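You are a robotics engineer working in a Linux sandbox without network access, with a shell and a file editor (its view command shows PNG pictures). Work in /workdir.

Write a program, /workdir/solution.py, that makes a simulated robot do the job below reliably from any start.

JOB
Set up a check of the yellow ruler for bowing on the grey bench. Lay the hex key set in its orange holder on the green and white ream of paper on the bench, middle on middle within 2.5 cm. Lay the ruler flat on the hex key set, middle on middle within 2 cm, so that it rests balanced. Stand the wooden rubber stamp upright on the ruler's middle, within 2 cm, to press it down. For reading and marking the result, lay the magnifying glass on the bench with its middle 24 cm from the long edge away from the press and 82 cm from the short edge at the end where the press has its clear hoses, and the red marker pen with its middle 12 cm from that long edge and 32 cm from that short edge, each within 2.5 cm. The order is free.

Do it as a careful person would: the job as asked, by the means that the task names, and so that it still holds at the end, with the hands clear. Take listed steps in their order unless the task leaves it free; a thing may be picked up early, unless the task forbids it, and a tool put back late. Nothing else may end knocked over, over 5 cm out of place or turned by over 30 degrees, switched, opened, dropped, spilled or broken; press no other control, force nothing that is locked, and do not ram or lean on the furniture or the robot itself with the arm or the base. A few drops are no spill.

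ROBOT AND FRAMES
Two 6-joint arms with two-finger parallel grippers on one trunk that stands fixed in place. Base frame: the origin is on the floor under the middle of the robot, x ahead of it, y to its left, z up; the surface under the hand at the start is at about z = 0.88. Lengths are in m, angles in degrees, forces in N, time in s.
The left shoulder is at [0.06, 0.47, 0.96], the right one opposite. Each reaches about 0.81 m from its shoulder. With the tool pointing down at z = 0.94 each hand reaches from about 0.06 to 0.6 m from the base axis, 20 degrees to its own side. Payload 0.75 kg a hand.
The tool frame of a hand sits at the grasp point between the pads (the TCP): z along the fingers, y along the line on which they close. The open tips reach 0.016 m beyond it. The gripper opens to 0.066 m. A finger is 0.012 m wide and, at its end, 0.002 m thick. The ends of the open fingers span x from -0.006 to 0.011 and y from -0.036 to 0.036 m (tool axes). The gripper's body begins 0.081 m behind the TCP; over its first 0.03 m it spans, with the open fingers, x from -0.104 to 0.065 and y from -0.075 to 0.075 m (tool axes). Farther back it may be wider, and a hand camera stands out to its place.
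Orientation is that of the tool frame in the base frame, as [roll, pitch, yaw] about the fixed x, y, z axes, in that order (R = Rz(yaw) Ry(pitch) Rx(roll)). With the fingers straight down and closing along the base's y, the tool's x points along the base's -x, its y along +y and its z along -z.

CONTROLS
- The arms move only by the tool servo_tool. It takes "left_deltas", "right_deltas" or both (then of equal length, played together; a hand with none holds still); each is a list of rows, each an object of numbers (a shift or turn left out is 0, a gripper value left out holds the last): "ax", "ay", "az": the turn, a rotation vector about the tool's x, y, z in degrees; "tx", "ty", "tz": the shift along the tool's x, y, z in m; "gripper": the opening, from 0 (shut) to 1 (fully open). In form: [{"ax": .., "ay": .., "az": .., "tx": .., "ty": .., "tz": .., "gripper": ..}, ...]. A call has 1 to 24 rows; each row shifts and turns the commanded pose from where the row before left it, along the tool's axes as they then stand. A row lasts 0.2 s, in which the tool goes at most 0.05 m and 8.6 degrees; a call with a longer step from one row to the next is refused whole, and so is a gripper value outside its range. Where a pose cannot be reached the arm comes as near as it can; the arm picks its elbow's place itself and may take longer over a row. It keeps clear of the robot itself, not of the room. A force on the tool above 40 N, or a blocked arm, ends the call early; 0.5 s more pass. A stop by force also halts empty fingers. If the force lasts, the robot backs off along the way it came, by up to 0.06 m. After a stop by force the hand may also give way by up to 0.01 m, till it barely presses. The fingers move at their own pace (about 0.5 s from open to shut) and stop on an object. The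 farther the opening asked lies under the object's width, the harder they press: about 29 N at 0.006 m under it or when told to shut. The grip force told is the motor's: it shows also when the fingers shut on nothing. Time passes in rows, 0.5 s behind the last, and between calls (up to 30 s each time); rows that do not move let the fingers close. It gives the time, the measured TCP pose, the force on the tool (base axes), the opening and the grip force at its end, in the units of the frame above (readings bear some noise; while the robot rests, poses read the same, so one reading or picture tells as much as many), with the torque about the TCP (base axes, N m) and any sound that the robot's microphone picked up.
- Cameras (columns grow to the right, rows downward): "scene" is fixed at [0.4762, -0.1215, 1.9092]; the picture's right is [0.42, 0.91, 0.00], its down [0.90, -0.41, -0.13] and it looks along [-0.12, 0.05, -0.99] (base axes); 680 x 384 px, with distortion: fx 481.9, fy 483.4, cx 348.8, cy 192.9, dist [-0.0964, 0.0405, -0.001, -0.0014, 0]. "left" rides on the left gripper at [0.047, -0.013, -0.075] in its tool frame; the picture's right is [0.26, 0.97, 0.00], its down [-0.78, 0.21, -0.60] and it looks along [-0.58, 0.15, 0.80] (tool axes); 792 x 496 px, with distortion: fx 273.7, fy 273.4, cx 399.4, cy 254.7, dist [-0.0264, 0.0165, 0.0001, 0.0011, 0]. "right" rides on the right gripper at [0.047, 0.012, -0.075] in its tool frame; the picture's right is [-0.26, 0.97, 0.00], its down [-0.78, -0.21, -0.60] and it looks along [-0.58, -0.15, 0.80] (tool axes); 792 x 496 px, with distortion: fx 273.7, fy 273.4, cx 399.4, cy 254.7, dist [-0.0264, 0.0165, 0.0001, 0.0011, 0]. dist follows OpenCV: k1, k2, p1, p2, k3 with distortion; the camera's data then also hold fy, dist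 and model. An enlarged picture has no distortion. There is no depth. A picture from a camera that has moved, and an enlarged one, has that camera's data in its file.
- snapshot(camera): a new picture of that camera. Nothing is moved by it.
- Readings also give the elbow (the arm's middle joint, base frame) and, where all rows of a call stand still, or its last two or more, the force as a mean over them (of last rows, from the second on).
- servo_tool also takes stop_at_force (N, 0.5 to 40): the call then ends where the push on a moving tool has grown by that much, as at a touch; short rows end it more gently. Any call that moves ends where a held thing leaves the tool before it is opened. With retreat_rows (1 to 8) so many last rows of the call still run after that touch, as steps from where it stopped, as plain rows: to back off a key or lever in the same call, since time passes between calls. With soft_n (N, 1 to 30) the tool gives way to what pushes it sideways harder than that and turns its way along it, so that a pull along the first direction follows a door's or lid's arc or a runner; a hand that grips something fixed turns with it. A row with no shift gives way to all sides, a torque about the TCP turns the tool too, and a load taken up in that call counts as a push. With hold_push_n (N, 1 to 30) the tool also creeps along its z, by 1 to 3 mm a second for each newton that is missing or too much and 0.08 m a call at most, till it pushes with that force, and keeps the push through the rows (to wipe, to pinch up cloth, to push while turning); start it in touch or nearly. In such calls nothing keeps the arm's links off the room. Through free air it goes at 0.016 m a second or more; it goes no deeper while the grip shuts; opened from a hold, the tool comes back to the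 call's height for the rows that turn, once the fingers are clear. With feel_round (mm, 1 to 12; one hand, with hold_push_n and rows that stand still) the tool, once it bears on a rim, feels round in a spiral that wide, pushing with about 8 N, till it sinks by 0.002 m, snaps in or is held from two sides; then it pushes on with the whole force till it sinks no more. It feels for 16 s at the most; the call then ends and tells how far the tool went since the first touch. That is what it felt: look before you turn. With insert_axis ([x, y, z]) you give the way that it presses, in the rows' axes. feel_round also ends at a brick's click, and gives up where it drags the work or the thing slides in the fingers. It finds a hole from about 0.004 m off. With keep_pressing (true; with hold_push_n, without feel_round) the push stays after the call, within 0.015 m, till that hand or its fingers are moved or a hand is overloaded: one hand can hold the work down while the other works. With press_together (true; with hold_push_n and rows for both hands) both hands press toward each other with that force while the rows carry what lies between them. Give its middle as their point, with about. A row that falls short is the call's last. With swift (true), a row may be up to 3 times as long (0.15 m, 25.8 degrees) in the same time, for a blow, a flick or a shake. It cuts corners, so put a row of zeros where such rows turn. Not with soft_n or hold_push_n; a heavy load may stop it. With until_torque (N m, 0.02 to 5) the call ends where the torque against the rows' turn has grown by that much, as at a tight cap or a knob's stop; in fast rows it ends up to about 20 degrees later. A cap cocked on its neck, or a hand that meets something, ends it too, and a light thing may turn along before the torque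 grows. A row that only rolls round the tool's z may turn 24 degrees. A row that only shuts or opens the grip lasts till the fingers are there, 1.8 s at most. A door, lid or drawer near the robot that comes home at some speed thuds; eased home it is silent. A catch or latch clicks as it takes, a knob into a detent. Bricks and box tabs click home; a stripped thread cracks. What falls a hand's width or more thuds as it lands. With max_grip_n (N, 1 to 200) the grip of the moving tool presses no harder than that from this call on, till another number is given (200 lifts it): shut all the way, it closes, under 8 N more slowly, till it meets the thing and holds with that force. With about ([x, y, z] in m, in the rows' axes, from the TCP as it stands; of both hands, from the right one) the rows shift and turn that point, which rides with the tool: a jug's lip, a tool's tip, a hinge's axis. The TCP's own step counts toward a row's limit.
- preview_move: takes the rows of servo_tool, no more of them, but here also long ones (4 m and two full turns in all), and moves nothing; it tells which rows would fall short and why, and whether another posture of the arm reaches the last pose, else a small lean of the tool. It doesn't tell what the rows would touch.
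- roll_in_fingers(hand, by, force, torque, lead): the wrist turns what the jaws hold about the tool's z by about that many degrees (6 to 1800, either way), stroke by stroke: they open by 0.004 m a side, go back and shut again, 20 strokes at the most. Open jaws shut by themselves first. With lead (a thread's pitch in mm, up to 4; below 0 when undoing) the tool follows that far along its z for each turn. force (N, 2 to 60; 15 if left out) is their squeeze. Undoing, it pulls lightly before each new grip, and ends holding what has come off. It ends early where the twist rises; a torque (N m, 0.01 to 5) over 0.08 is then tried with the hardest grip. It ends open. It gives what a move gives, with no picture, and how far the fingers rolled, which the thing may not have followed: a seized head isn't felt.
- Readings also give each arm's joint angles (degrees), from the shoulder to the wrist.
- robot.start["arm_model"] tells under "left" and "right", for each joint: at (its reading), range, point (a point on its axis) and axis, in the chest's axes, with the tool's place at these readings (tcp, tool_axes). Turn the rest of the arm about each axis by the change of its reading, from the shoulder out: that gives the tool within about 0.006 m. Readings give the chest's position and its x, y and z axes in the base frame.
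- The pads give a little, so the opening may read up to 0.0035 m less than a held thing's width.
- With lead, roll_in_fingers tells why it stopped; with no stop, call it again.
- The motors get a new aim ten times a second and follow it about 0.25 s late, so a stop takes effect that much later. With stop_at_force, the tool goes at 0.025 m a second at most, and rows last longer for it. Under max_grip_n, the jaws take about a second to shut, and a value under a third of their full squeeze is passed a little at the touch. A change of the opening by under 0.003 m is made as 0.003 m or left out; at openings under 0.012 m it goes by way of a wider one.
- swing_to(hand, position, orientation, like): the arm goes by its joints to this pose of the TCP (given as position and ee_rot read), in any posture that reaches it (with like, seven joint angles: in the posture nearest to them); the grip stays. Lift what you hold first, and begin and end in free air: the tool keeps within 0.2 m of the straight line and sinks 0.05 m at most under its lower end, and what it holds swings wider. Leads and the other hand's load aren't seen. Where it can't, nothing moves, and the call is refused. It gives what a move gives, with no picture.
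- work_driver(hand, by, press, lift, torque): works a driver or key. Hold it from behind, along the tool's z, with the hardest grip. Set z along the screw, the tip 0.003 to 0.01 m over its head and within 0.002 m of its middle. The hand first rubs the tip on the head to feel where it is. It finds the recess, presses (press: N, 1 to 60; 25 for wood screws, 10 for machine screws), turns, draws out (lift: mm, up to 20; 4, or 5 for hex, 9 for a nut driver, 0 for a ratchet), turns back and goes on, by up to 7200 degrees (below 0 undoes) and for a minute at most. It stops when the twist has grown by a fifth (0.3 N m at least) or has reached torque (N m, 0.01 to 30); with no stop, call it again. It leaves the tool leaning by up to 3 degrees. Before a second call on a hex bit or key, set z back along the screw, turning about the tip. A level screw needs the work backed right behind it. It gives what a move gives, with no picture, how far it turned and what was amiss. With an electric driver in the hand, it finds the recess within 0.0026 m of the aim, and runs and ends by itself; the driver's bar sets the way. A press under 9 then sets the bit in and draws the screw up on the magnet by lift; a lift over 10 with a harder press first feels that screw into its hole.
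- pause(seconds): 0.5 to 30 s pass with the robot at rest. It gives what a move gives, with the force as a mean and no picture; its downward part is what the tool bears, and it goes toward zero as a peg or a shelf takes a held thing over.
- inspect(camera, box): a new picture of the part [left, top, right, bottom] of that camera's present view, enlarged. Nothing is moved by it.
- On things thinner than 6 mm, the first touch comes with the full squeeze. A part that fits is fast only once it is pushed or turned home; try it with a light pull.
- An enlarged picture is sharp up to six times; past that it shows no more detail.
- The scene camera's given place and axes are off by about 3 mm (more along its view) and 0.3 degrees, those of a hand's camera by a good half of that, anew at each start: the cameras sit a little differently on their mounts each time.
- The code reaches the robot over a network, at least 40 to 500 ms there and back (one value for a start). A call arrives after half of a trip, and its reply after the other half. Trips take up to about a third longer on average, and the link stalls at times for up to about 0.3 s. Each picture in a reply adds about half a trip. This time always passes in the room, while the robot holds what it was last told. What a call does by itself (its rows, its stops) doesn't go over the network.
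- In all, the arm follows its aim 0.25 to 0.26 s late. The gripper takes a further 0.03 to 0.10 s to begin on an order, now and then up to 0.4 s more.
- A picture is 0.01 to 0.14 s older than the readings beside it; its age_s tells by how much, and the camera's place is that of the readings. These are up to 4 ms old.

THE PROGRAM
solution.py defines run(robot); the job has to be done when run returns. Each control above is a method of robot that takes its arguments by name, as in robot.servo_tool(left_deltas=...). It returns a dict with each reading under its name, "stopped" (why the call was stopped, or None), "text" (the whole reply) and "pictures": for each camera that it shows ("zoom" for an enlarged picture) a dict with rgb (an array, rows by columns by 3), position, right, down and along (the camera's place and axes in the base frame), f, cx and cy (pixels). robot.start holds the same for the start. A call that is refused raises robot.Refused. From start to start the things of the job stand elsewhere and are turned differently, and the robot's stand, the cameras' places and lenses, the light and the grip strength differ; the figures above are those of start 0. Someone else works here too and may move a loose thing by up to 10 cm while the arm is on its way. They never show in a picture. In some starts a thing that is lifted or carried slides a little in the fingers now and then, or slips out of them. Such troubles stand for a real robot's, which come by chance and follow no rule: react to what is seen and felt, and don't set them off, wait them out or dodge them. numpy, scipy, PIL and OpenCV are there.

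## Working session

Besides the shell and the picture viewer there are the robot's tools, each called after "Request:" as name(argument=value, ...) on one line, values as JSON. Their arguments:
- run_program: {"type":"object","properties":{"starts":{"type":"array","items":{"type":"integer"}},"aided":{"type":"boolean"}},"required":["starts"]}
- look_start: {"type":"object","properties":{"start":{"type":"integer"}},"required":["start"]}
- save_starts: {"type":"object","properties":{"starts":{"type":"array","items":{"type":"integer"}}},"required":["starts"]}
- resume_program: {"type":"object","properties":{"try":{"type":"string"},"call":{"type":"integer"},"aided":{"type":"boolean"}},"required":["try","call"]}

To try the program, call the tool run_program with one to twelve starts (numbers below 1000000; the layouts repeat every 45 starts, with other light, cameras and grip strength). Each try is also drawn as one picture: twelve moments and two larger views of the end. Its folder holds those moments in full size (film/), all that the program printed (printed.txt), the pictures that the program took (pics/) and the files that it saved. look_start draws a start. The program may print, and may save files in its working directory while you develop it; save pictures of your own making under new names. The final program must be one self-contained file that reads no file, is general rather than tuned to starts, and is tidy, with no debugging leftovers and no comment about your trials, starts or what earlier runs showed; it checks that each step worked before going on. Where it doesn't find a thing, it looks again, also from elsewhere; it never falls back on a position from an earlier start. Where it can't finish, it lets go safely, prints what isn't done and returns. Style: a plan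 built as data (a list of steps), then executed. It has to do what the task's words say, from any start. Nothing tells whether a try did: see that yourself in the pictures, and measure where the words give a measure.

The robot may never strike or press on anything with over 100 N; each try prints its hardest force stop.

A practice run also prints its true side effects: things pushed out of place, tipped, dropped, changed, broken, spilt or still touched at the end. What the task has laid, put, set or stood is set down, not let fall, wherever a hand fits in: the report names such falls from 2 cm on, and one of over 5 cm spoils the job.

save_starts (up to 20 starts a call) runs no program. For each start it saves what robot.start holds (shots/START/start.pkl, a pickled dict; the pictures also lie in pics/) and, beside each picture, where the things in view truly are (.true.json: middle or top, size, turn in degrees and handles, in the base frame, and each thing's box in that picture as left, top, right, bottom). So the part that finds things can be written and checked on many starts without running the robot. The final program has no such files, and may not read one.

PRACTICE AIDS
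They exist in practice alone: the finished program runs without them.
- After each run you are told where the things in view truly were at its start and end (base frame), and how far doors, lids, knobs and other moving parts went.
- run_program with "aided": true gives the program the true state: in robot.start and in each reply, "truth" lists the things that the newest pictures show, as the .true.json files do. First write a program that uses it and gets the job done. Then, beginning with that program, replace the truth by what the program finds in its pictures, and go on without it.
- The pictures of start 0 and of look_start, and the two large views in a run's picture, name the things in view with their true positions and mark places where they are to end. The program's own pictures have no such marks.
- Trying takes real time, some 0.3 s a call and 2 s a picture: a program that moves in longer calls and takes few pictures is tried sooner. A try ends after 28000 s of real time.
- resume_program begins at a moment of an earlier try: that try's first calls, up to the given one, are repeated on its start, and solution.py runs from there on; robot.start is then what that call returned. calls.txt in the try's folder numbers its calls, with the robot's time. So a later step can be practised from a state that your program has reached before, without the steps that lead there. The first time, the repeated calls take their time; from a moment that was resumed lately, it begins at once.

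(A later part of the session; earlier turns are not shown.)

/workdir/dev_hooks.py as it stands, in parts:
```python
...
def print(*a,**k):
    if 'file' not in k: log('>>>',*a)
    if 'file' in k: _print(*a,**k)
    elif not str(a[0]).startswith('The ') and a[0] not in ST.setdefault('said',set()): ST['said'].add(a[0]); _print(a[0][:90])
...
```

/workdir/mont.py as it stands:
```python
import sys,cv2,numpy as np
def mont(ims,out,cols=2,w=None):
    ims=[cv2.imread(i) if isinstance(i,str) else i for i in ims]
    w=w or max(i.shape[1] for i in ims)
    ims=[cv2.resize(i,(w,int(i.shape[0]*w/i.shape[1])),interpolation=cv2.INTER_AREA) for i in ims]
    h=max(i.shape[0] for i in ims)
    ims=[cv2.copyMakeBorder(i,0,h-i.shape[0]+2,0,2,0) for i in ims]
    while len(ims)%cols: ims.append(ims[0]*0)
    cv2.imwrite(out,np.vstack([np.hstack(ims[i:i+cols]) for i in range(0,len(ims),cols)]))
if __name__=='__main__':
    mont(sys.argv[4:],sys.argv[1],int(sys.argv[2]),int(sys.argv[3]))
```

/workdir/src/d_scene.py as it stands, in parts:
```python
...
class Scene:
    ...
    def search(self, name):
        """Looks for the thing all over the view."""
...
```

Request:
run_program(starts=[45,46,47,55,57,61,69,74])

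```text
start 45: the program ran to its end; ended at 546 s after 341 calls; force stops 0; side effects: none; picture: runs/014_start45/film.png
truly, at the start (base frame, m): hex key set middle [0.459, 0.183, 0.894], turned -180.0 degrees; ream of paper middle [0.52, 0.04, 0.906], turned 180.0 degrees; ruler middle [0.381, -0.101, 0.881], turned -180.0 degrees; rubber stamp middle [0.512, -0.202, 0.919], turned -180.0 degrees; magnifying glass middle [0.383, -0.42, 0.889], turned -180.0 degrees; layout bench top [0.62, -0.28, 0.88], turned -180.0 degrees; marker pen middle [0.46, 0.276, 0.889], turned -180.0 degrees
truly, at the end (base frame, m): hex key set middle [0.458, 0.169, 0.894], turned -180.0 degrees; ream of paper middle [0.52, 0.04, 0.906], turned 180.0 degrees; ruler middle [0.381, -0.101, 0.881], turned -180.0 degrees; rubber stamp middle [0.512, -0.202, 0.919], turned -180.0 degrees; magnifying glass middle [0.505, -0.306, 0.889], turned -130.0 degrees; layout bench top [0.62, -0.28, 0.88], turned -180.0 degrees; marker pen middle [0.386, 0.199, 0.889], turned -130.0 degrees
truly, parts that move: air blast knob turns from -120 (shut) to 120 (open) degrees: 0 at the start, 0 to 0 on the way, 0 at the end
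Trouble: the magnifying glass is not where it was.
Trouble: the left arm stopped in row 7 (left hand): the held thing left the tool; the comm
Trouble: no way was found to go on.
Not done: hex key set, ruler, rubber stamp.

start 46: the program ran to its end; ended at 665 s after 456 calls; force stops 0; side effects: none; picture: runs/014_start46/film.png
truly, at the start (base frame, m): hex key set middle [0.353, 0.247, 0.894], turned 180.0 degrees; ream of paper middle [0.52, 0.04, 0.906], turned 180.0 degrees; ruler middle [0.373, -0.16, 0.881], turned 180.0 degrees; rubber stamp middle [0.44, -0.241, 0.919], turned 180.0 degrees; magnifying glass middle [0.375, -0.386, 0.889], turned 180.0 degrees; layout bench top [0.62, -0.28, 0.88], turned 180.0 degrees; marker pen middle [0.465, 0.388, 0.889], turned 180.0 degrees
truly, at the end (base frame, m): hex key set middle [0.521, 0.04, 0.946], turned 140.0 degrees; ream of paper middle [0.52, 0.04, 0.906], turned 180.0 degrees; ruler middle [0.52, 0.039, 0.962], turned -130.0 degrees; rubber stamp middle [0.521, 0.041, 1.002], turned -121.0 degrees; magnifying glass middle [0.505, -0.296, 0.889], turned -110.0 degrees; layout bench top [0.62, -0.28, 0.88], turned 180.0 degrees; marker pen middle [0.39, 0.198, 0.889], turned 170.0 degrees
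truly, parts that move: air blast knob turns from -120 (shut) to 120 (open) degrees: 0 at the start, 0 to 0 on the way, 0 at the end
Trouble: the left arm stopped in row 7 (left hand): the held thing left the tool; the comm
Trouble: the left arm stopped in row 11 (left hand): the held thing left the tool; the com
Trouble: the left arm stopped in row 8 (left hand): the held thing left the tool; the comm
All is done.

start 47: the program ran to its end; ended at 456 s after 376 calls; force stops 1, the hardest at 40 N; side effects: none; picture: runs/014_start47/film.png
truly, at the start (base frame, m): hex key set middle [0.441, 0.22, 0.894], turned -180.0 degrees; ream of paper middle [0.505, -0.04, 0.906], turned 171.0 degrees; ruler middle [0.366, -0.258, 0.881], turned -180.0 degrees; rubber stamp middle [0.532, -0.205, 0.919], turned -180.0 degrees; magnifying glass middle [0.367, -0.45, 0.889], turned -180.0 degrees; layout bench top [0.62, -0.33, 0.88], turned -180.0 degrees; marker pen middle [0.447, 0.316, 0.889], turned -180.0 degrees
truly, at the end (base frame, m): hex key set middle [0.505, -0.039, 0.946], turned 131.0 degrees; ream of paper middle [0.505, -0.04, 0.906], turned 171.0 degrees; ruler middle [0.503, -0.039, 0.962], turned -139.0 degrees; rubber stamp middle [0.505, -0.036, 1.002], turned -152.0 degrees; magnifying glass middle [0.505, -0.348, 0.889], turned -108.0 degrees; layout bench top [0.62, -0.33, 0.88], turned -180.0 degrees; marker pen middle [0.393, 0.15, 0.889], turned 142.0 degrees
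truly, parts that move: air blast knob turns from -120 (shut) to 120 (open) degrees: 0 at the start, 0 to 0 on the way, 0 at the end
Trouble: the right arm stopped in row 20 (right hand): the held thing left the tool; the c
Trouble: the right arm stopped in row 1 (right hand): the force on the tool passed its lim
All is done.

start 55: the program ran to its end; ended at 503 s after 390 calls; force stops 0; side effects: none; picture: runs/014_start55/film.png
truly, at the start (base frame, m): hex key set middle [0.398, 0.314, 0.894], turned 180.0 degrees; ream of paper middle [0.422, 0.11, 0.906], turned -176.0 degrees; ruler middle [0.401, -0.05, 0.881], turned 180.0 degrees; rubber stamp middle [0.434, -0.279, 0.919], turned 180.0 degrees; magnifying glass middle [0.423, -0.411, 0.889], turned 180.0 degrees; layout bench top [0.62, -0.18, 0.88], turned 180.0 degrees; marker pen middle [0.379, 0.494, 0.889], turned 180.0 degrees; blank blue card middle [0.67, 0.345, 0.88], its own corners [[0.57, 0.497, 0.88], [0.56, 0.2, 0.88], [0.77, 0.193, 0.88], [0.78, 0.489, 0.88]], 100% lying open
truly, at the end (base frame, m): hex key set middle [0.423, 0.111, 0.946], turned 164.0 degrees; ream of paper middle [0.422, 0.11, 0.906], turned -176.0 degrees; ruler middle [0.424, 0.113, 0.962], turned -126.0 degrees; rubber stamp middle [0.434, -0.279, 0.919], turned 180.0 degrees; magnifying glass middle [0.508, -0.196, 0.889], turned 85.0 degrees; layout bench top [0.62, -0.18, 0.88], turned 180.0 degrees; marker pen middle [0.393, 0.3, 0.889], turned 155.0 degrees
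truly, parts that move: main switch turns from 0 (shut) to 90 (open) degrees: 90 at the start, 90 to 90 on the way, 90 at the end; start button slides from 0 (shut) to 4 (open) mm: -0 at the start, -0 to -0 on the way, -0 at the end
Trouble: no way was found to go on.
Not done: rubber stamp.

start 57: the program ran to its end; ended at 563 s after 366 calls; force stops 0; side effects: none; picture: runs/014_start57/film.png
truly, at the start (base frame, m): hex key set middle [0.417, 0.187, 0.894], turned -180.0 degrees; ream of paper middle [0.553, -0.032, 0.906], turned 114.0 degrees; ruler middle [0.314, -0.196, 0.881], turned -180.0 degrees; rubber stamp middle [0.437, -0.283, 0.919], turned -180.0 degrees; magnifying glass middle [0.378, -0.395, 0.889], turned -180.0 degrees; layout bench top [0.57, -0.33, 0.88], turned -180.0 degrees; marker pen middle [0.388, 0.229, 0.889], turned -180.0 degrees; blank blue card middle [0.62, 0.195, 0.88], its own corners [[0.52, 0.347, 0.88], [0.51, 0.05, 0.88], [0.72, 0.043, 0.88], [0.73, 0.34, 0.88]], 100% lying open
truly, at the end (base frame, m): hex key set middle [0.551, -0.033, 0.946], turned 134.0 degrees; ream of paper middle [0.553, -0.032, 0.906], turned 114.0 degrees; ruler middle [0.551, -0.033, 0.962], turned -135.0 degrees; rubber stamp middle [0.553, -0.033, 1.002], turned -134.0 degrees; magnifying glass middle [0.456, -0.355, 0.889], turned -136.0 degrees; layout bench top [0.57, -0.33, 0.88], turned -180.0 degrees; marker pen middle [0.342, 0.149, 0.889], turned 135.0 degrees
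truly, parts that move: air blast knob turns from -120 (shut) to 120 (open) degrees: 0 at the start, 0 to 0 on the way, 0 at the end
All is done.

start 61: the program ran to its end; ended at 478 s after 322 calls; force stops 0; side effects: none; picture: runs/014_start61/film.png
truly, at the start (base frame, m): hex key set middle [0.387, 0.099, 0.894], turned -180.0 degrees; ream of paper middle [0.397, -0.051, 0.906], turned -177.0 degrees; ruler middle [0.4, -0.241, 0.881], turned -180.0 degrees; rubber stamp middle [0.529, -0.3, 0.919], turned -180.0 degrees; magnifying glass middle [0.331, -0.437, 0.889], turned -180.0 degrees; layout bench top [0.57, -0.38, 0.88], turned -180.0 degrees; marker pen middle [0.427, 0.355, 0.889], turned -180.0 degrees; finished work tray middle [0.615, -0.545, 0.895], turned -90.0 degrees; gold flower proof card middle [0.615, -0.545, 0.884], its own corners [[0.51, -0.397, 0.884], [0.51, -0.694, 0.884], [0.72, -0.694, 0.884], [0.72, -0.397, 0.884]], 100% lying open; red foil roll middle [0.81, -0.38, 0.942], turned -80.0 degrees; blank blue card middle [0.62, 0.145, 0.88], its own corners [[0.52, 0.297, 0.88], [0.51, 0.0, 0.88], [0.72, -0.007, 0.88], [0.73, 0.29, 0.88]], 100% lying open; silver foil roll middle [0.82, -0.47, 0.942], turned -100.0 degrees; index card middle [0.79, -0.2, 0.881], turned -90.0 degrees
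truly, at the end (base frame, m): hex key set middle [0.395, -0.05, 0.946], turned 122.0 degrees; ream of paper middle [0.397, -0.051, 0.906], turned -177.0 degrees; ruler middle [0.393, -0.052, 0.962], turned -127.0 degrees; rubber stamp middle [0.392, -0.053, 1.002], turned -127.0 degrees; magnifying glass middle [0.456, -0.404, 0.889], turned -107.0 degrees; layout bench top [0.57, -0.38, 0.88], turned -180.0 degrees; marker pen middle [0.344, 0.097, 0.889], turned 163.0 degrees
Trouble: the marker pen is not where it was.
All is done.

start 69: the program ran to its end; ended at 528 s after 405 calls; force stops 0; side effects: none; picture: runs/014_start69/film.png
truly, at the start (base frame, m): hex key set middle [0.397, 0.187, 0.894], turned -180.0 degrees; ream of paper middle [0.497, 0.021, 0.906], turned 179.0 degrees; ruler middle [0.401, -0.109, 0.881], turned -180.0 degrees; rubber stamp middle [0.477, -0.197, 0.919], turned -180.0 degrees; magnifying glass middle [0.373, -0.358, 0.889], turned -180.0 degrees; layout bench top [0.62, -0.28, 0.88], turned -180.0 degrees; marker pen middle [0.386, 0.405, 0.889], turned -180.0 degrees
truly, at the end (base frame, m): hex key set middle [0.491, 0.025, 0.946], turned 139.0 degrees; ream of paper middle [0.497, 0.021, 0.906], turned 179.0 degrees; ruler middle [0.489, 0.025, 0.962], turned -132.0 degrees; rubber stamp middle [0.488, 0.025, 1.002], turned -143.0 degrees; magnifying glass middle [0.507, -0.3, 0.889], turned -141.0 degrees; layout bench top [0.62, -0.28, 0.88], turned -180.0 degrees; marker pen middle [0.392, 0.199, 0.89], turned 139.0 degrees
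truly, parts that move: air blast knob turns from -120 (shut) to 120 (open) degrees: 0 at the start, 0 to 0 on the way, 0 at the end
Trouble: the left arm stopped in row 8 (left hand): the held thing left the tool; the comm
Trouble: the marker pen is not where it was.
All is done.

start 74: the program ran to its end; ended at 547 s after 467 calls; force stops 0; side effects: none; picture: runs/014_start74/film.png
truly, at the start (base frame, m): hex key set middle [0.357, 0.239, 0.894], turned 180.0 degrees; ream of paper middle [0.457, 0.075, 0.906], turned -8.0 degrees; ruler middle [0.361, -0.191, 0.881], turned 180.0 degrees; rubber stamp middle [0.326, -0.247, 0.919], turned 180.0 degrees; magnifying glass middle [0.369, -0.428, 0.889], turned 180.0 degrees; layout bench top [0.57, -0.28, 0.88], turned 180.0 degrees; marker pen middle [0.348, 0.432, 0.889], turned 180.0 degrees; blank blue card middle [0.62, 0.245, 0.88], its own corners [[0.52, 0.397, 0.88], [0.51, 0.1, 0.88], [0.72, 0.093, 0.88], [0.73, 0.389, 0.88]], 100% lying open; finished work tray middle [0.615, -0.445, 0.895], turned -90.0 degrees; gold flower proof card middle [0.615, -0.445, 0.884], its own corners [[0.51, -0.297, 0.884], [0.51, -0.594, 0.884], [0.72, -0.594, 0.884], [0.72, -0.297, 0.884]], 100% lying open
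truly, at the end (base frame, m): hex key set middle [0.457, 0.074, 0.946], turned -48.0 degrees; ream of paper middle [0.457, 0.074, 0.906], turned -8.0 degrees; ruler middle [0.454, 0.072, 0.962], turned 52.0 degrees; rubber stamp middle [0.456, 0.07, 1.002], turned -128.0 degrees; magnifying glass middle [0.369, -0.428, 0.889], turned 180.0 degrees; layout bench top [0.57, -0.28, 0.88], turned 180.0 degrees; marker pen middle [0.357, 0.215, 0.89], turned 172.0 degrees
truly, parts that move: air blast knob turns from -120 (shut) to 120 (open) degrees: 0 at the start, 0 to 0 on the way, 0 at the end
Trouble: something is in the left hand's way down.
Trouble: no way was found to go on.
Not done: magnifying glass.
```

```bash
cd /workdir && cat > ev.sh <<'E'
#!/bin/bash
# events of a run: ev.sh 014_start45
grep "MOVE\|Trouble\|STOP" runs/$1/dev.txt | sed 's/STOP\/SOUND servo_tool //; s/; the commanded.*//; s/>>> Trouble: the .* arm stopped.*//; s/  */ /g' | awk 'NF>2' | awk '{k=$0; sub(/^\[[^]]*\]/,"",k); if(k!=p) print; p=k}' | cut -c1-130
E
chmod +x ev.sh; for r in 45 46 47 69; do echo == $r; ./ev.sh 014_start$r; done; grep -h "held thing" runs/014_start45/dev.txt | head -2 | cut -c1-400
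```

```text
== 45
[14 t5] MOVE marker pen left cost 3.0 lean -7 roll 0 s 62 to [382.9 196.9 889. ] yaw 50
[81 t96] MOVE magnifying glass right cost 1.9 lean 30 roll 0 s 7 to [ 501.4 -307.6 889. ] yaw 50
[93 t117] >>> Trouble: the magnifying glass is not where it was.
[106 t126] MOVE magnifying glass right cost 1.9 lean 23 roll 0 s 8 to [ 501.4 -307.6 889. ] yaw 50
[167 t201] MOVE hex key set left cost 8.3 lean 25 roll -11 s 1 to [517. 35.4 946.5] yaw -20
[189 t246] stopped in row 7 (left hand): the held thing left the tool
[201 t258] >>> Trouble: no way was found to go on.
== 46
[17 t4] MOVE hex key set left cost 0.6 lean 30 roll 0 s -1 to [522.3 37.9 946.5] yaw -40
[37 t53] stopped in row 7 (left hand): the held thing left the tool
[49 t63] MOVE hex key set left cost 0.6 lean 30 roll 0 s -1 to [522.3 38. 946.5] yaw -40
[66 t95] stopped in row 11 (left hand): the held thing left the tool
[78 t106] MOVE hex key set left cost 0.4 lean 30 roll 0 s 1 to [522.3 38. 946.5] yaw 140
[96 t139] stopped in row 8 (left hand): the held thing left the tool
[107 t150] MOVE hex key set left cost 0.4 lean 30 roll 0 s 1 to [522.3 38. 946.5] yaw 140
[161 t231] MOVE marker pen left cost 0.1 lean 8 roll 0 s 2 to [391.4 198.4 889. ] yaw -10
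[217 t317] MOVE ruler right cost 1.2 lean 38 roll 0 s -18 to [524.6 38.6 962. ] yaw 50
[283 t416] MOVE magnifying glass right cost 0.9 lean -15 roll 0 s 11 to [ 508.7 -297. 889. ] yaw 70
[343 t500] MOVE rubber stamp right cost 4.6 lean 0 roll 0 s 2 to [ 360. -150. 919.] yaw 40
[393 t570] MOVE rubber stamp left cost 0.6 lean 45 roll 0 s 1 to [ 523.2 38.8 1002.5] yaw 60
== 47
[10 t3] MOVE hex key set left cost 1.0 lean 38 roll 0 s -2 to [505.1 -41.4 946.5] yaw -49
[59 t70] MOVE marker pen left cost 0.0 lean 0 roll 0 s 2 to [389. 148.8 889. ] yaw -39
[115 t139] MOVE ruler right cost 0.5 lean 23 roll 0 s 1 to [505.8 -39.2 962. ] yaw 41
[139 t175] stopped in row 20 (right hand): the held thing left the tool
[151 t186] MOVE magnifying glass right cost 1.5 lean 8 roll 0 s 10 to [ 506.4 -346. 889. ] yaw 71
[210 t254] MOVE ruler right cost 20.0 lean 38 roll 0 s -123 to [ 360. -350. 881.5] yaw 40
[257 t318] stopped in row 1 (right hand): the force on the tool passed its limit at 40 N (the readings are from after the stop)
[267 t328] MOVE ruler right cost 0.4 lean 23 roll 0 s -14 to [505.8 -39.2 962. ] yaw 41
[324 t393] MOVE rubber stamp right cost 0.5 lean 38 roll 0 s -2 to [ 503.9 -39.6 1002.5] yaw 31
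== 69
[14 t3] MOVE hex key set left cost 1.4 lean 23 roll 0 s -15 to [503.5 22.9 946.5] yaw -41
[35 t43] stopped in row 8 (left hand): the held thing left the tool
[46 t53] MOVE hex key set left cost 0.9 lean 23 roll 0 s -15 to [503.5 23. 946.5] yaw -41
[98 t120] MOVE marker pen left cost 0.0 lean 0 roll 0 s 2 to [397.5 201.7 889. ] yaw -41
[106 t142] >>> Trouble: the marker pen is not where it was.
[117 t152] MOVE marker pen left cost 0.0 lean 0 roll 0 s 2 to [397.5 201.7 889. ] yaw -41
[176 t233] MOVE magnifying glass right cost 1.7 lean 30 roll 0 s 7 to [ 511. -298.3 889. ] yaw 39
[238 t312] MOVE ruler right cost 11.3 lean 15 roll 0 s -87 to [400. 50. 934.] yaw 60
[298 t390] MOVE ruler right cost 0.4 lean 38 roll 0 s -3 to [502.9 22.9 962. ] yaw 49
[356 t462] MOVE rubber stamp right cost 1.4 lean 38 roll 0 s -2 to [ 495.5 27.2 1002.5] yaw 39
[189 t246] STOP/SOUND servo_tool stopped in row 7 (left hand): the held thing left the tool; the commanded pose is now the measured one t: 246.5 / left_position: [0.4586, 0.178, 0.9686] / left_ee_rot: [-168.9, 25.4, -177.1] / left_force: [3.6, -4.2, 3.4] / left_torque: [0.23, 0.32, 0.12] / left_width: 0.0 / left_grasp_force: 25.7 / left_joint angles: [39.5, 12.1, 0.0, 96.4, -11.4, 45.7, 46.0] / le
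[189 t246] >>> Trouble: the left arm stopped in row 7 (left hand): the held thing left the tool; the commanded pose is now the measured one.
```

```bash
cd /workdir && grep -n "MOVE hex" -A42 runs/014_start45/dev.txt | cut -c1-200 | grep -v "   line" | head -50; grep "force on the tool" -B14 -A3 runs/014_start47/dev.txt | cut -c1-220
```

```text
122:[167 t201] MOVE hex key set left cost 8.3 lean 25 roll -11 s 1 to [517.   35.4 946.5] yaw -20
123-[167 t201] >>> The left hand moves the hex key set.
124-[168 t219]     grip 43.0 -> 42.6 f 0.0 moved [ 0.4 -1.   1.2  0.1  0.3 -0.3]
125-[170 t226]   travelled left off [-1.6  1.4 53.2  0.2  0.1 -0.2] q [-39.  10.  93.  10.  51. -44.]
126-[172 t226]     check v30 {'rea': 0.97, 'hex': 0.59, 'rul': 0.95, 'rub': 0.97, 'mar': 0.97, 'mag': 0.99}
127-[173 t226]   look v31 reach 27 share 0.94 moved [ 0.3  0.5 -1.1 -0.4 -0.1  0.1] sd [0.7 0.7 0.9 0.2 0.2 0.2] grey [154. 158. 157.]
128-[173 t226]     shares {'rea': 0.7, 'hex': 1.0, 'mar': 0.94} target moved [-0.4  0.1  0.2]
129-[174 t230]   travelled left off [ 0.2  0.3 22.6 -0.3 -0.1  0.2] q [-40.  12.  96.  11.  46. -46.]
130-[176 t230]     check v32 {'rea': 0.97, 'hex': 0.52, 'rul': 0.95, 'rub': 0.97, 'mar': 0.97, 'mag': 0.99}
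131-[177 t230]   look v33 reach 20 share 0.97 moved [-0.5 -0.2 -0.5  0.1  0.  -0. ] sd [0.6 0.6 0.7 0.3 0.2 0.2] grey [152. 155. 154.]
132-[177 t230]     shares {'rea': 0.91, 'hex': 0.99, 'mar': 0.86} target moved [-0.   0.1  0. ]
134-[178 t232]     settled in 1 [-0.4  0.3 -0.7 -0.  -0.2 -0.1] trim [0. 0. 0. 0. 0. 0.]
138-[182 t236]   look v34 reach 20 share 0.93 moved [ 0.2 -0.4  0.4  0.1  0.1 -0. ] sd [0.5 0.6 0.6 0.3 0.1 0.2] grey [159. 162. 161.]
139-[182 t236]     shares {'rea': 0.87, 'hex': 1.0, 'mar': 0.92} target moved [1.6 0.1 0. ]
141-[183 t238]     settled in 1 [ 0.  -0.4  0.7 -0.2 -0.   0.1] trim [0. 0. 0. 0. 0. 0.]
146-[187 t242]     settled in 1 [ 0.2  0.   2.4 -0.2 -0.2 -0.1] trim [0. 0. 0. 0. 0. 0.]
147-[188 t244]     grip 0.0 -> 36.9 f 33.0 moved [ 0.4 -0.3 -0.2  0.1 -0.4  0.2]
148-[189 t246] STOP/SOUND servo_tool stopped in row 7 (left hand): the held thing left the tool; the commanded pose is now the measured one t: 246.5 / left_position: [0.4586, 0.178, 0.9686] / left_ee_
149-[189 t246] >>> Trouble: the left arm stopped in row 7 (left hand): the held thing left the tool; the commanded pose is now the measured one.
150-[190 t248]     grip 46.0 -> 46.3 f 0.1 moved [-0.1  0.  -0.2  0.  -0.   0. ]
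152-[193 t257]   travelled left off [-1.1  2.   2.8 -1.1 -1.1  0. ] q [-81. -32. 108.   4. 101. -11.]
153-[201 t258] survey v35  rea:0.517,0.035,0.880,-0 rul:0.378,-0.104,0.880,-0 rub:0.509,-0.204,0.880,0 mar:0.385,0.193,0.880,50 mag:0.503,-0.306,0.880,50 hex:0.455,0.164,0.881,-0
154-[201 t258]    miss {'hex': 142, 'mar': 3, 'mag': 5}
155-[201 t258] >>> Trouble: no way was found to go on.
156-[208 t258] survey v36  rea:0.517,0.035,0.880,-0 rul:0.378,-0.104,0.880,-0 rub:0.509,-0.204,0.880,0 mar:0.385,0.193,0.880,50 mag:0.503,-0.306,0.880,50 hex:0.456,0.164,0.881,0
157-[208 t258]    miss {'hex': 142, 'mar': 3, 'mag': 5}
158-[208 t258] >>> Trouble: no way was found to go on.
159-[215 t258] survey v37  rea:0.517,0.035,0.880,-0 rul:0.378,-0.104,0.880,-0 rub:0.509,-0.204,0.880,0 mar:0.385,0.193,0.880,50 mag:0.503,-0.306,0.880,50 hex:0.456,0.164,0.881,0
160-[215 t258]    miss {'hex': 142, 'mar': 2, 'mag': 5}
161-[215 t258] >>> Trouble: no way was found to go on.
162-[222 t258] survey v38  rea:0.517,0.035,0.880,-0 rul:0.378,-0.104,0.880,-0 rub:0.509,-0.204,0.880,0 mar:0.385,0.193,0.880,50 mag:0.503,-0.306,0.880,50 hex:0.456,0.164,0.881,0
163-[222 t258]    miss {'hex': 142, 'mar': 3, 'mag': 5}
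164-[222 t258] >>> Trouble: no way was found to go on.
[242 t302]     load v50 share 0.9842150338032389 change in tool axes [ 3.3 -0.3  2.9 -0.   0.9  0. ] width 32.8
[243 t304]       line [1.3 1.2 0. ] off [-1.  -0.4 -0.3  0.1  0.4 -0.2]
[243 t304]     settled in 1 [-1.  -0.4 -0.3  0.1  0.4 -0.2] trim [0. 0. 0. 0. 0. 0.]
[244 t305]       line [  0.5   0.2 -11.8] off [-2.1  0.4 -0.8  0.2  0.2  0. ]
[245 t306]       line [  2.6  -0.3 -11.1] off [-1.3 -0.4  0.3  0.1  0.4 -0.2]
[246 t306]   look v51 reach 55 share 0.97 moved [0.5 0.1 0.  0.1 0.  0. ] sd [3.1 3.  2.3 0.3 0.4 0.4] grey [165. 172. 182.]
[246 t306]     shares {'rea': 0.87, 'rub': 0.97, 'mag': 0.84} target moved 
[246 t306]     load v52 share 0.9999999999999999 change in tool axes [ 0.2 -0.   0.3 -0.   0.1 -0. ] width 32.8
[247 t308]       line [0.7 0.2 0. ] off [-1.2  0.3  1.  -0.1 -0.   0. ]
[248 t309]     settled in 2 [-0.9  0.3 -0.1  0.2  0.3 -0.2] trim [-0.4  4.5 -0.4  3.4 -1.9 -4.4]
[249 t310]       line [ 0.9 -0.3 -6.2] off [-2.  -0.2 -1.   0.2  0.3  0.2]
[250 t311]       line [2.  0.2 0. ] off [-0.7 -0.3 -0.9  0.4  0.4 -0.1]
[250 t311]     settled in 1 [-0.7 -0.3 -0.9  0.4  0.4 -0.1] trim [-0.4  4.5 -0.4  3.4 -1.9 -4.4]
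[255 t316]     touch z [ 6.1  3.6  2.5 -0.4 -0.4 -0.7] xy [1.1 0.5]
[257 t318] STOP/SOUND servo_tool stopped in row 1 (right hand): the force on the tool passed its limit at 40 N (the readings are from after the stop); the commanded pose is now the measured one t: 317.9 / left_position: 
[257 t318] >>> Trouble: the right arm stopped in row 1 (right hand): the force on the tool passed its limit at 40 N (the readings are from after the stop); the commanded pose is now the measured one.
[259 t327]   travelled right off [-0.4  0.4  0.4 -0.2 -0.2 -0.2] q [ 78. -30. 107.  -1. 104.  11.]
[267 t328] survey v53  rea:0.505,-0.041,0.880,-9 rub:0.533,-0.211,0.880,-3 hex:0.506,-0.039,0.934,-48 mar:0.392,0.148,0.880,-38 mag:0.506,-0.347,0.880,72 rul:0.359,-0.353,0.880,40
[267 t328]    miss {'hex': 2, 'mar': 4, 'rul': 346, 'mag': 5}
```

```bash
cd /workdir && cat > fr.py <<'E'
import sys,glob,cv2,numpy as np
# fr.py run tags... : montage of overlay pictures
from mont import mont
r=sys.argv[1]; ims=[cv2.imread(glob.glob(f'runs/{r}/v{int(n):03d}_*.jpg')[0]) for n in sys.argv[2:]]
ims=[cv2.resize(i,(600,int(600*i.shape[0]/i.shape[1])),interpolation=cv2.INTER_AREA) for i in ims]
H=max(i.shape[0] for i in ims); ims=[np.pad(i,((0,H-i.shape[0]),(0,0),(0,0))) for i in ims]
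while len(ims)%2: ims.append(0*ims[0])
cv2.imwrite('pics/m.jpg',np.vstack([np.hstack(ims[i:i+2]) for i in range(0,len(ims),2)]))
E
sed -n '1,200p' runs/014_start47/dev.txt | grep -n "survey v\|held thing" | cut -c1-330 | tail -4; grep "force on the tool" runs/014_start47/dev.txt | head -1 | cut -c1-900; grep -h "held thing left the tool; the commanded pose is now the measured one t" runs/014_start{46,69}/dev.txt | cut -c115-300; grep "survey v" runs/014_start46/dev.txt | head -4 | grep -o "hex:[^ ]*"; python3 fr.py 014_start47 38 39 45 52
```

```text
127:[139 t175] STOP/SOUND servo_tool stopped in row 20 (right hand): the held thing left the tool; the commanded pose is now the measured one t: 175.0 / left_position: [0.1001, 0.2795, 1.1172] / left_ee_rot: [179.7, -0.7, 110.1] / left_force: [0.5, -1.1, 0.6] / left_torque: [0.05, 0.04, -0.01] / left_width: 0.0397 / left_grasp_f
128:[139 t175] >>> Trouble: the right arm stopped in row 20 (right hand): the held thing left the tool; the commanded pose is now the measured one.
132:[151 t186] survey v31  rea:0.505,-0.041,0.880,-9 rub:0.533,-0.209,0.880,-3 mag:0.369,-0.451,0.880,-0 hex:0.506,-0.039,0.934,-48 mar:0.392,0.148,0.880,-38 rul:0.452,-0.172,0.880,-3
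181:[210 t254] survey v42  rea:0.505,-0.041,0.880,-9 rub:0.533,-0.209,0.880,-2 hex:0.506,-0.039,0.934,-48 mar:0.392,0.148,0.880,-38 rul:0.452,-0.172,0.880,-3 mag:0.507,-0.347,0.880,72
[257 t318] STOP/SOUND servo_tool stopped in row 1 (right hand): the force on the tool passed its limit at 40 N (the readings are from after the stop); the commanded pose is now the measured one t: 317.9 / left_position: [0.1003, 0.2799, 1.117] / left_ee_rot: [179.7, -0.6, 110.1] / left_force: [1.1, -0.7, -0.6] / left_mean force: [-0.01, 0.15, -0.11] / left_torque: [0.04, 0.0, -0.02] / left_width: 0.0397 / left_grasp_force: 0.1 / left_joint angles: [78.3, -29.5, 0.0, 106.8, -0.2, 103.4, 8.4] / left_elbow: [0
ow the measured one t: 52.6 / left_position: [0.3806, 0.2278, 0.9399] / left_ee_rot: [178.3, 29.2, 176.9] / left_force: [2.0, -1.7, 1.2] / left_torque: [0.01, 0.07, 0.02] / left_width: 0
now the measured one t: 95.4 / left_position: [0.401, 0.2047, 0.9774] / left_ee_rot: [177.1, 28.5, 172.3] / left_force: [-0.2, -0.1, 0.0] / left_torque: [0.07, 0.03, 0.0] / left_width: 0
now the measured one t: 139.4 / left_position: [0.3844, 0.2067, 0.9586] / left_ee_rot: [178.7, 29.0, 162.8] / left_force: [0.9, 0.0, 0.8] / left_torque: [0.07, 0.1, 0.04] / left_width: 0
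ow the measured one t: 43.3 / left_position: [0.3861, 0.1923, 0.9606] / left_ee_rot: [179.1, 22.4, -179.2] / left_force: [-2.0, 2.6, -3.0] / left_torque: [-0.13, -0.19, -0.1] / left_widt
hex:0.355,0.247,0.881,-0
hex:0.354,0.245,0.881,-2
hex:0.381,0.200,0.881,162
hex:0.382,0.202,0.881,160
```

View /workdir/pics/m.jpg

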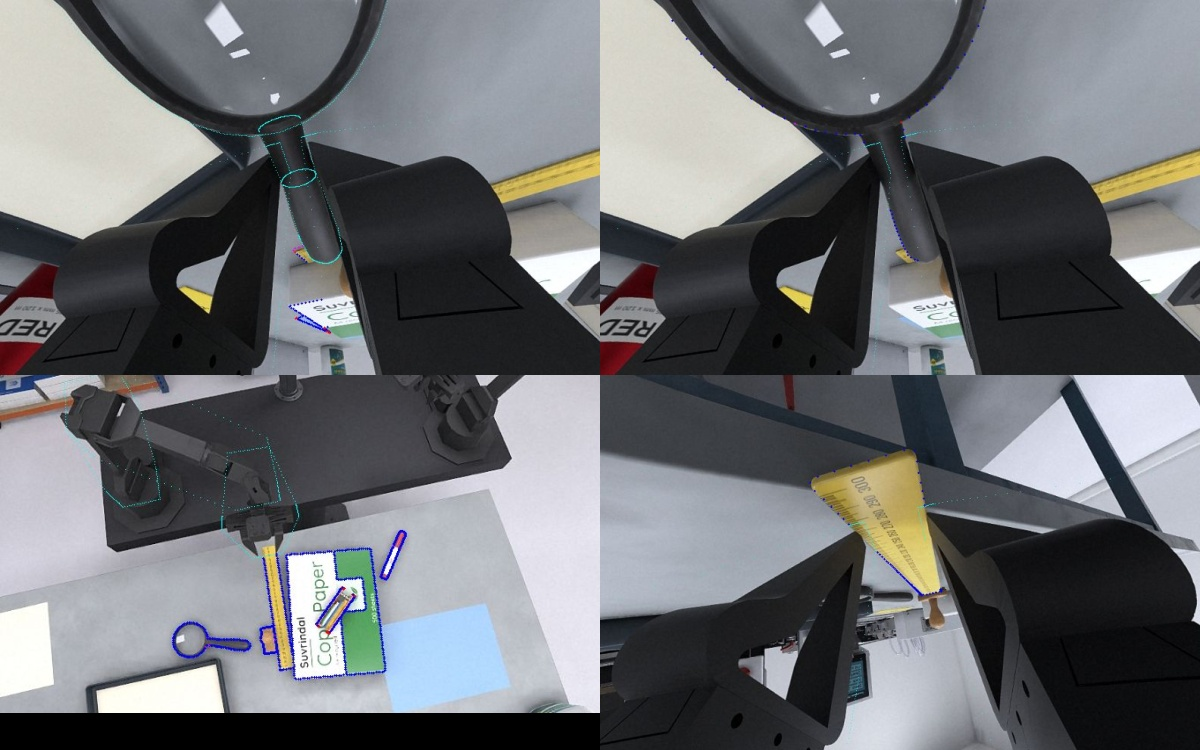

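```bash
cd /workdir && cat > t_slide.py <<'E'
import glob,re,sys
for f in sorted(glob.glob(f'runs/{sys.argv[1]}*/dev.txt')):
    o=f[5:-8]+' '; name=''; first=False
    for l in open(f):
        if 'MOVE' in l: name=l.split('MOVE ')[1][:3]; o+=f'\n   {name}'; first=True
        if 'grip 0.0' in l: o+=' w'+l.split('-> ')[1].split(' moved')[0]
        if 'held thing' in l and 'STOP' in l: o+=' SLIP'
        if 'load v' in l and first:
            first=False; m=re.search(r'share (\S+) change in tool axes \[(.*)\] width (\S+)',l); v=[round(float(x)) for x in m[2].split()]
            o+=f" sh{m[1][:4]} {v[0]},{v[1]},{v[2]} r{v[3]},{v[4]},{v[5]} w{m[3]}"
    print(o.replace('\n   ',' | '))
E
python3 t_slide.py 014; cat runs/014_start46/calls.txt | sed -n '38,52p'
```

```text
014_start45  | mar w15.6 f 32.9 sh0.77 -3,1,6 r0,0,0 w15.6 | mag | mag w16.9 f 32.9 sh0.82 1,0,1 r0,0,0 w16.9 | hex w36.9 f 33.0 SLIP
014_start46  | hex w35.4 f 27.1 SLIP | hex w35.4 f 27.0 SLIP | hex w35.4 f 27.2 SLIP | hex w35.4 f 27.3 sh0.87 1,0,3 r0,-1,0 w35.4 | mar w15.7 f 27.5 sh0.78 2,0,4 r0,0,0 w15.7 | rul w32.7 f 27.0 sh1.0 3,0,2 r0,1,0 w32.7 | mag w16.2 f 26.9 sh0.97 1,0,0 r0,0,0 w16.2 | rub w30.0 f 27.3 sh0.90 -1,0,4 r0,3,0 w30.0 | rub w29.7 f 26.4 sh0.82 1,-1,3 r0,-1,-1 w29.7
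014_start47  | hex w35.6 f 23.8 sh0.98 0,0,2 r0,0,0 w35.6 | mar w15.7 f 24.0 sh0.74 1,0,4 r0,0,0 w15.7 | rul w33.0 f 24.7 SLIP | mag w16.4 f 23.9 sh0.95 0,0,1 r0,0,0 w16.4 | rul w32.8 f 24.4 sh0.98 3,0,3 r0,1,0 w32.8 | rul w33.0 f 24.0 sh0.97 0,0,2 r0,0,1 w32.9 | rub w29.8 f 23.9 sh0.76 4,0,-3 r0,1,0 w29.8
014_start55  | hex w35.5 f 30.4 sh0.74 0,0,2 r0,0,0 w35.5 | mar w15.5 f 31.4 sh0.85 1,0,3 r0,0,0 w15.5 | mag w16.8 f 31.5 sh1.0 2,0,2 r0,-1,0 w16.8 | rul w32.8 f 31.3 sh0.89 -1,0,1 r0,0,0 w32.8
014_start57  | hex w35.5 f 32.0 sh0.95 0,0,0 r0,0,0 w35.5 | mar w15.6 f 32.4 sh0.70 1,0,3 r0,0,0 w15.6 | rul w32.9 f 32.1 sh0.98 2,-1,3 r0,0,1 w32.9 | mag w17.3 f 32.0 sh0.95 2,-1,2 r0,0,-1 w17.0 | rub w29.3 f 31.4 sh0.91 -1,-1,2 r0,4,0 w29.3 | rub w29.5 f 31.5 sh0.87 4,0,1 r0,2,0 w29.5
014_start61  | hex w35.3 f 32.8 sh0.90 1,0,-1 r0,0,0 w35.3 | mar | mar w18.9 f 32.6 sh0.84 -2,-1,2 r0,-2,1 w18.6 | rul w32.9 f 33.0 sh0.94 -2,0,2 r0,1,0 w32.9 | rub w29.8 f 32.8 sh0.91 -1,0,3 r0,2,0 w29.8 | mag w16.4 f 32.8 sh0.86 1,0,1 r0,0,0 w16.4
014_start69  | hex w35.4 f 33.0 SLIP | hex w35.4 f 32.6 sh0.98 0,0,1 r0,0,0 w35.4 | mar | mar w15.7 f 32.7 sh0.78 1,0,3 r0,0,0 w15.7 | mag w17.0 f 33.7 sh0.14 0,0,0 r0,0,0 w16.2 | rul w32.7 f 32.9 sh0.97 0,0,3 r0,0,0 w32.7 | rul w32.7 f 32.9 sh0.97 2,0,2 r0,1,0 w32.7 | rub w29.4 f 33.0 sh0.86 2,1,0 r0,3,0 w29.4
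014_start74  | hex | hex w35.4 f 33.6 sh0.88 1,0,3 r0,0,0 w35.4 | rul w32.8 f 33.2 sh0.93 1,0,2 r0,0,0 w32.8 | rub w29.8 f 32.6 sh0.90 -1,0,3 r0,4,0 w29.8 | rub w29.4 f 32.9 sh0.73 0,0,1 r0,1,0 w29.4 | mar w16.5 f 32.8 sh0.84 0,1,-2 r0,0,0 w16.4
38 54.3 s servo_tool
39 56.2 s servo_tool
40 61.7 s servo_tool
41 62.8 s swing_to
42 63.2 s snapshot
43 63.8 s inspect
44 64.4 s inspect
45 65.0 s inspect
46 65.6 s inspect
47 66.4 s inspect
48 67.0 s inspect
49 68.0 s inspect
50 70.2 s servo_tool
51 75.3 s servo_tool
52 75.7 s snapshot
```

```bash
cd /workdir && python3 fr.py 014_start46 7 8 14 15 && ls runs/014_start46/v00[5-9]*.jpg runs/014_start46/v01[3-5]*.jpg
```

```text
runs/014_start46/v005_check.jpg
runs/014_start46/v006_hand.jpg
runs/014_start46/v007_hand.jpg
runs/014_start46/v008_scene.jpg
runs/014_start46/v009_check.jpg
runs/014_start46/v013_hand.jpg
runs/014_start46/v014_scene.jpg
runs/014_start46/v015_check.jpg
```

View /workdir/pics/m.jpg

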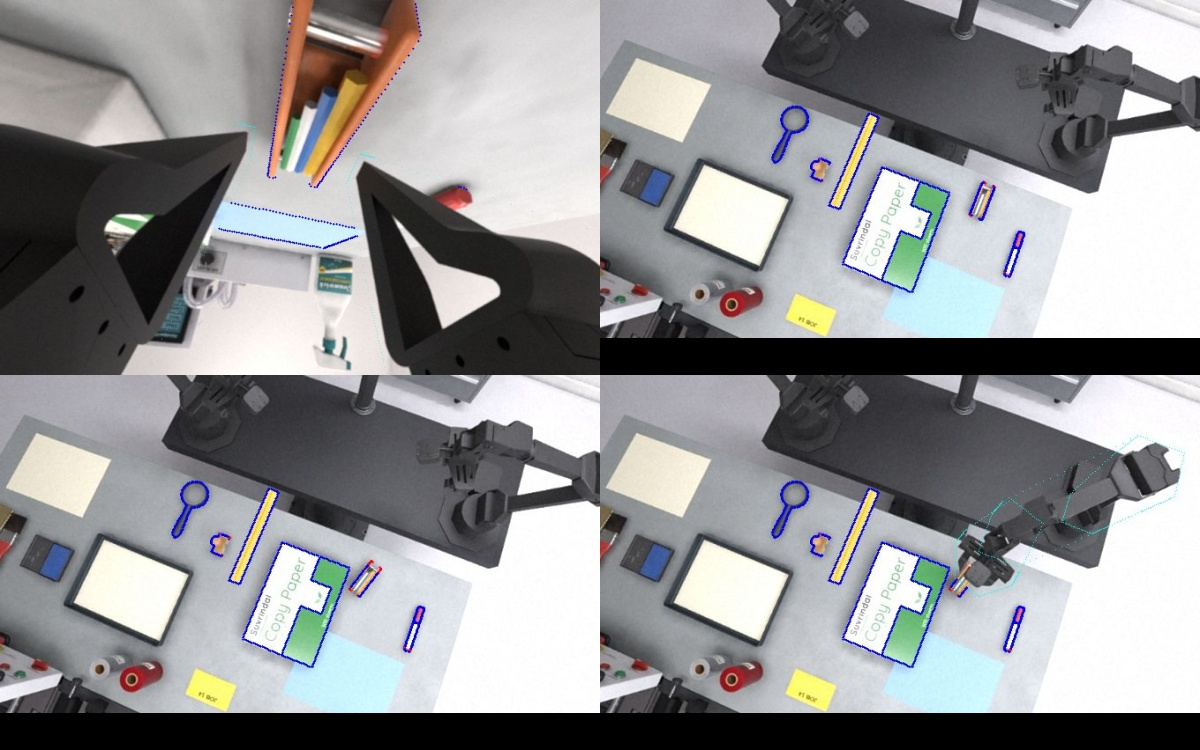

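```bash
cd /workdir && for r in 55 74 61; do echo == $r; ./ev.sh 014_start$r; grep "survey v" runs/014_start$r/dev.txt | tail -1; done; grep "in the left hand's way" -B9 runs/014_start74/dev.txt | cut -c1-170; a=$(ls runs/014_start55/v*scene.jpg | tail -1); b=$(ls runs/014_start74/v*scene.jpg | tail -1); python3 mont.py pics/m.jpg 2 680 $a $b
```

```text
== 55
[15 t4] MOVE hex key set left cost 0.1 lean 0 roll 0 s 2 to [423.7 107.4 946.5] yaw -16
[64 t89] MOVE marker pen left cost 0.0 lean 0 roll 0 s 2 to [393.8 296.1 889. ] yaw -26
[119 t177] MOVE magnifying glass right cost 1.7 lean 15 roll 0 s 9 to [ 507.3 -199.9 889. ] yaw -96
[189 t281] MOVE ruler left cost 7.8 lean -22 roll 0 s -18 to [424. 109.4 962. ] yaw 54
[250 t373] >>> Trouble: no way was found to go on.
[390 t373] survey v67  rea:0.424,0.107,0.880,4 rub:0.436,-0.282,0.880,-0 hex:0.424,0.109,0.934,-15 mar:0.394,0.297,0.880,-26 mag:0.509,-0.199,0.880,-95 rul:0.425,0.112,0.961,54
== 74
[21 t37] MOVE hex key set left cost 4.7 lean 23 roll 0 s -15 to [460.3 67.7 946.5] yaw -48
[39 t63] >>> Trouble: something is in the left hand's way down.
[49 t71] MOVE hex key set left cost 4.9 lean 15 roll 0 s -1 to [460.3 67.7 946.5] yaw 132
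[102 t149] MOVE ruler right cost 1.8 lean 30 roll 0 s 31 to [460.8 66.1 962. ] yaw -128
[166 t239] MOVE rubber stamp right cost 4.4 lean 0 roll 0 s 2 to [ 320. -100. 919.] yaw 60
[218 t307] MOVE rubber stamp left cost 0.4 lean 30 roll 0 s 0 to [ 457.5 64.8 1002.5] yaw 52
[281 t386] MOVE marker pen left cost 8.6 lean 15 roll 0 s -57 to [360.5 205.9 889. ] yaw -8
[341 t464] >>> Trouble: no way was found to go on.
[467 t464] survey v84  rea:0.460,0.067,0.880,172 mag:0.374,-0.435,0.880,-0 hex:0.461,0.066,0.934,133 rul:0.457,0.065,0.961,-128 rub:0.458,0.063,0.964,52 mar:0.360,0.205,0.880,-8
== 61
[15 t5] MOVE hex key set left cost 4.6 lean 23 roll 0 s -14 to [397.3 -50.9 946.5] yaw -57
[70 t99] MOVE marker pen left cost 0.7 lean 8 roll 0 s -28 to [340.9 98.4 889. ] yaw -17
[79 t120] >>> Trouble: the marker pen is not where it was.
[90 t131] MOVE marker pen left cost 0.7 lean 8 roll 0 s -28 to [340.9 98.4 889. ] yaw -17
[152 t223] MOVE ruler right cost 0.1 lean 8 roll 0 s 3 to [398.3 -52.2 962. ] yaw 53
[212 t311] MOVE rubber stamp right cost 0.1 lean 15 roll 0 s -1 to [ 393.4 -50.6 1002.5] yaw -127
[265 t390] MOVE magnifying glass right cost 1.2 lean 8 roll 0 s 10 to [ 454.3 -402.1 889. ] yaw 73
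[322 t473] survey v63  rea:0.397,-0.051,0.880,3 hex:0.397,-0.051,0.934,-58 mar:0.344,0.097,0.880,-17 rul:0.393,-0.051,0.961,53 rub:0.393,-0.052,0.963,-127 mag:0.456,-0.400,0.880,72
[33 t56]       line [ -0.9  -0.3 -11.6] off [ 1.6 -0.9  2.2 -0.3 -0.1  0.1]
[34 t57]       line [ -1.6   0.9 -12.2] off [ 1.8 -0.9  0.8 -0.2 -0.3  0. ]
[35 t57]   look v9 reach 23 share 0.97 moved [-0.3 -0.5  0.4 -0.   0.   0.1] sd [0.6 0.4 0.7 0.2 0.1 0.2] grey [178. 181. 185.]
[35 t57]     shares {'hex': 1.0, 'mar': 0.9} target moved [-0.2  0.   0. ]
[36 t59]       line [-1.7  1.3  0. ] off [ 0.8 -0.2  0.4 -0.1 -0.2  0.2]
[36 t59]     settled in 1 [ 0.8 -0.2  0.4 -0.1 -0.2  0.2] trim [ 0.7  0.6 -3.2 -1.4 -0.3  1.3]
[37 t60]       line [-0.3  0.1 -8.2] off [ 0.5 -0.7  0.1 -0.3 -0.1 -0.2]
[38 t61]       line [-0.7  0.8 -8.3] off [ 3.2  0.4  3.9 -0.4 -0.7 -0.1]
[39 t63]       line [ -3.5  -0.4 -12.1] off [ 5.1  1.  10.1 -0.5 -1.2  0.1]
[39 t63] >>> Trouble: something is in the left hand's way down.
```

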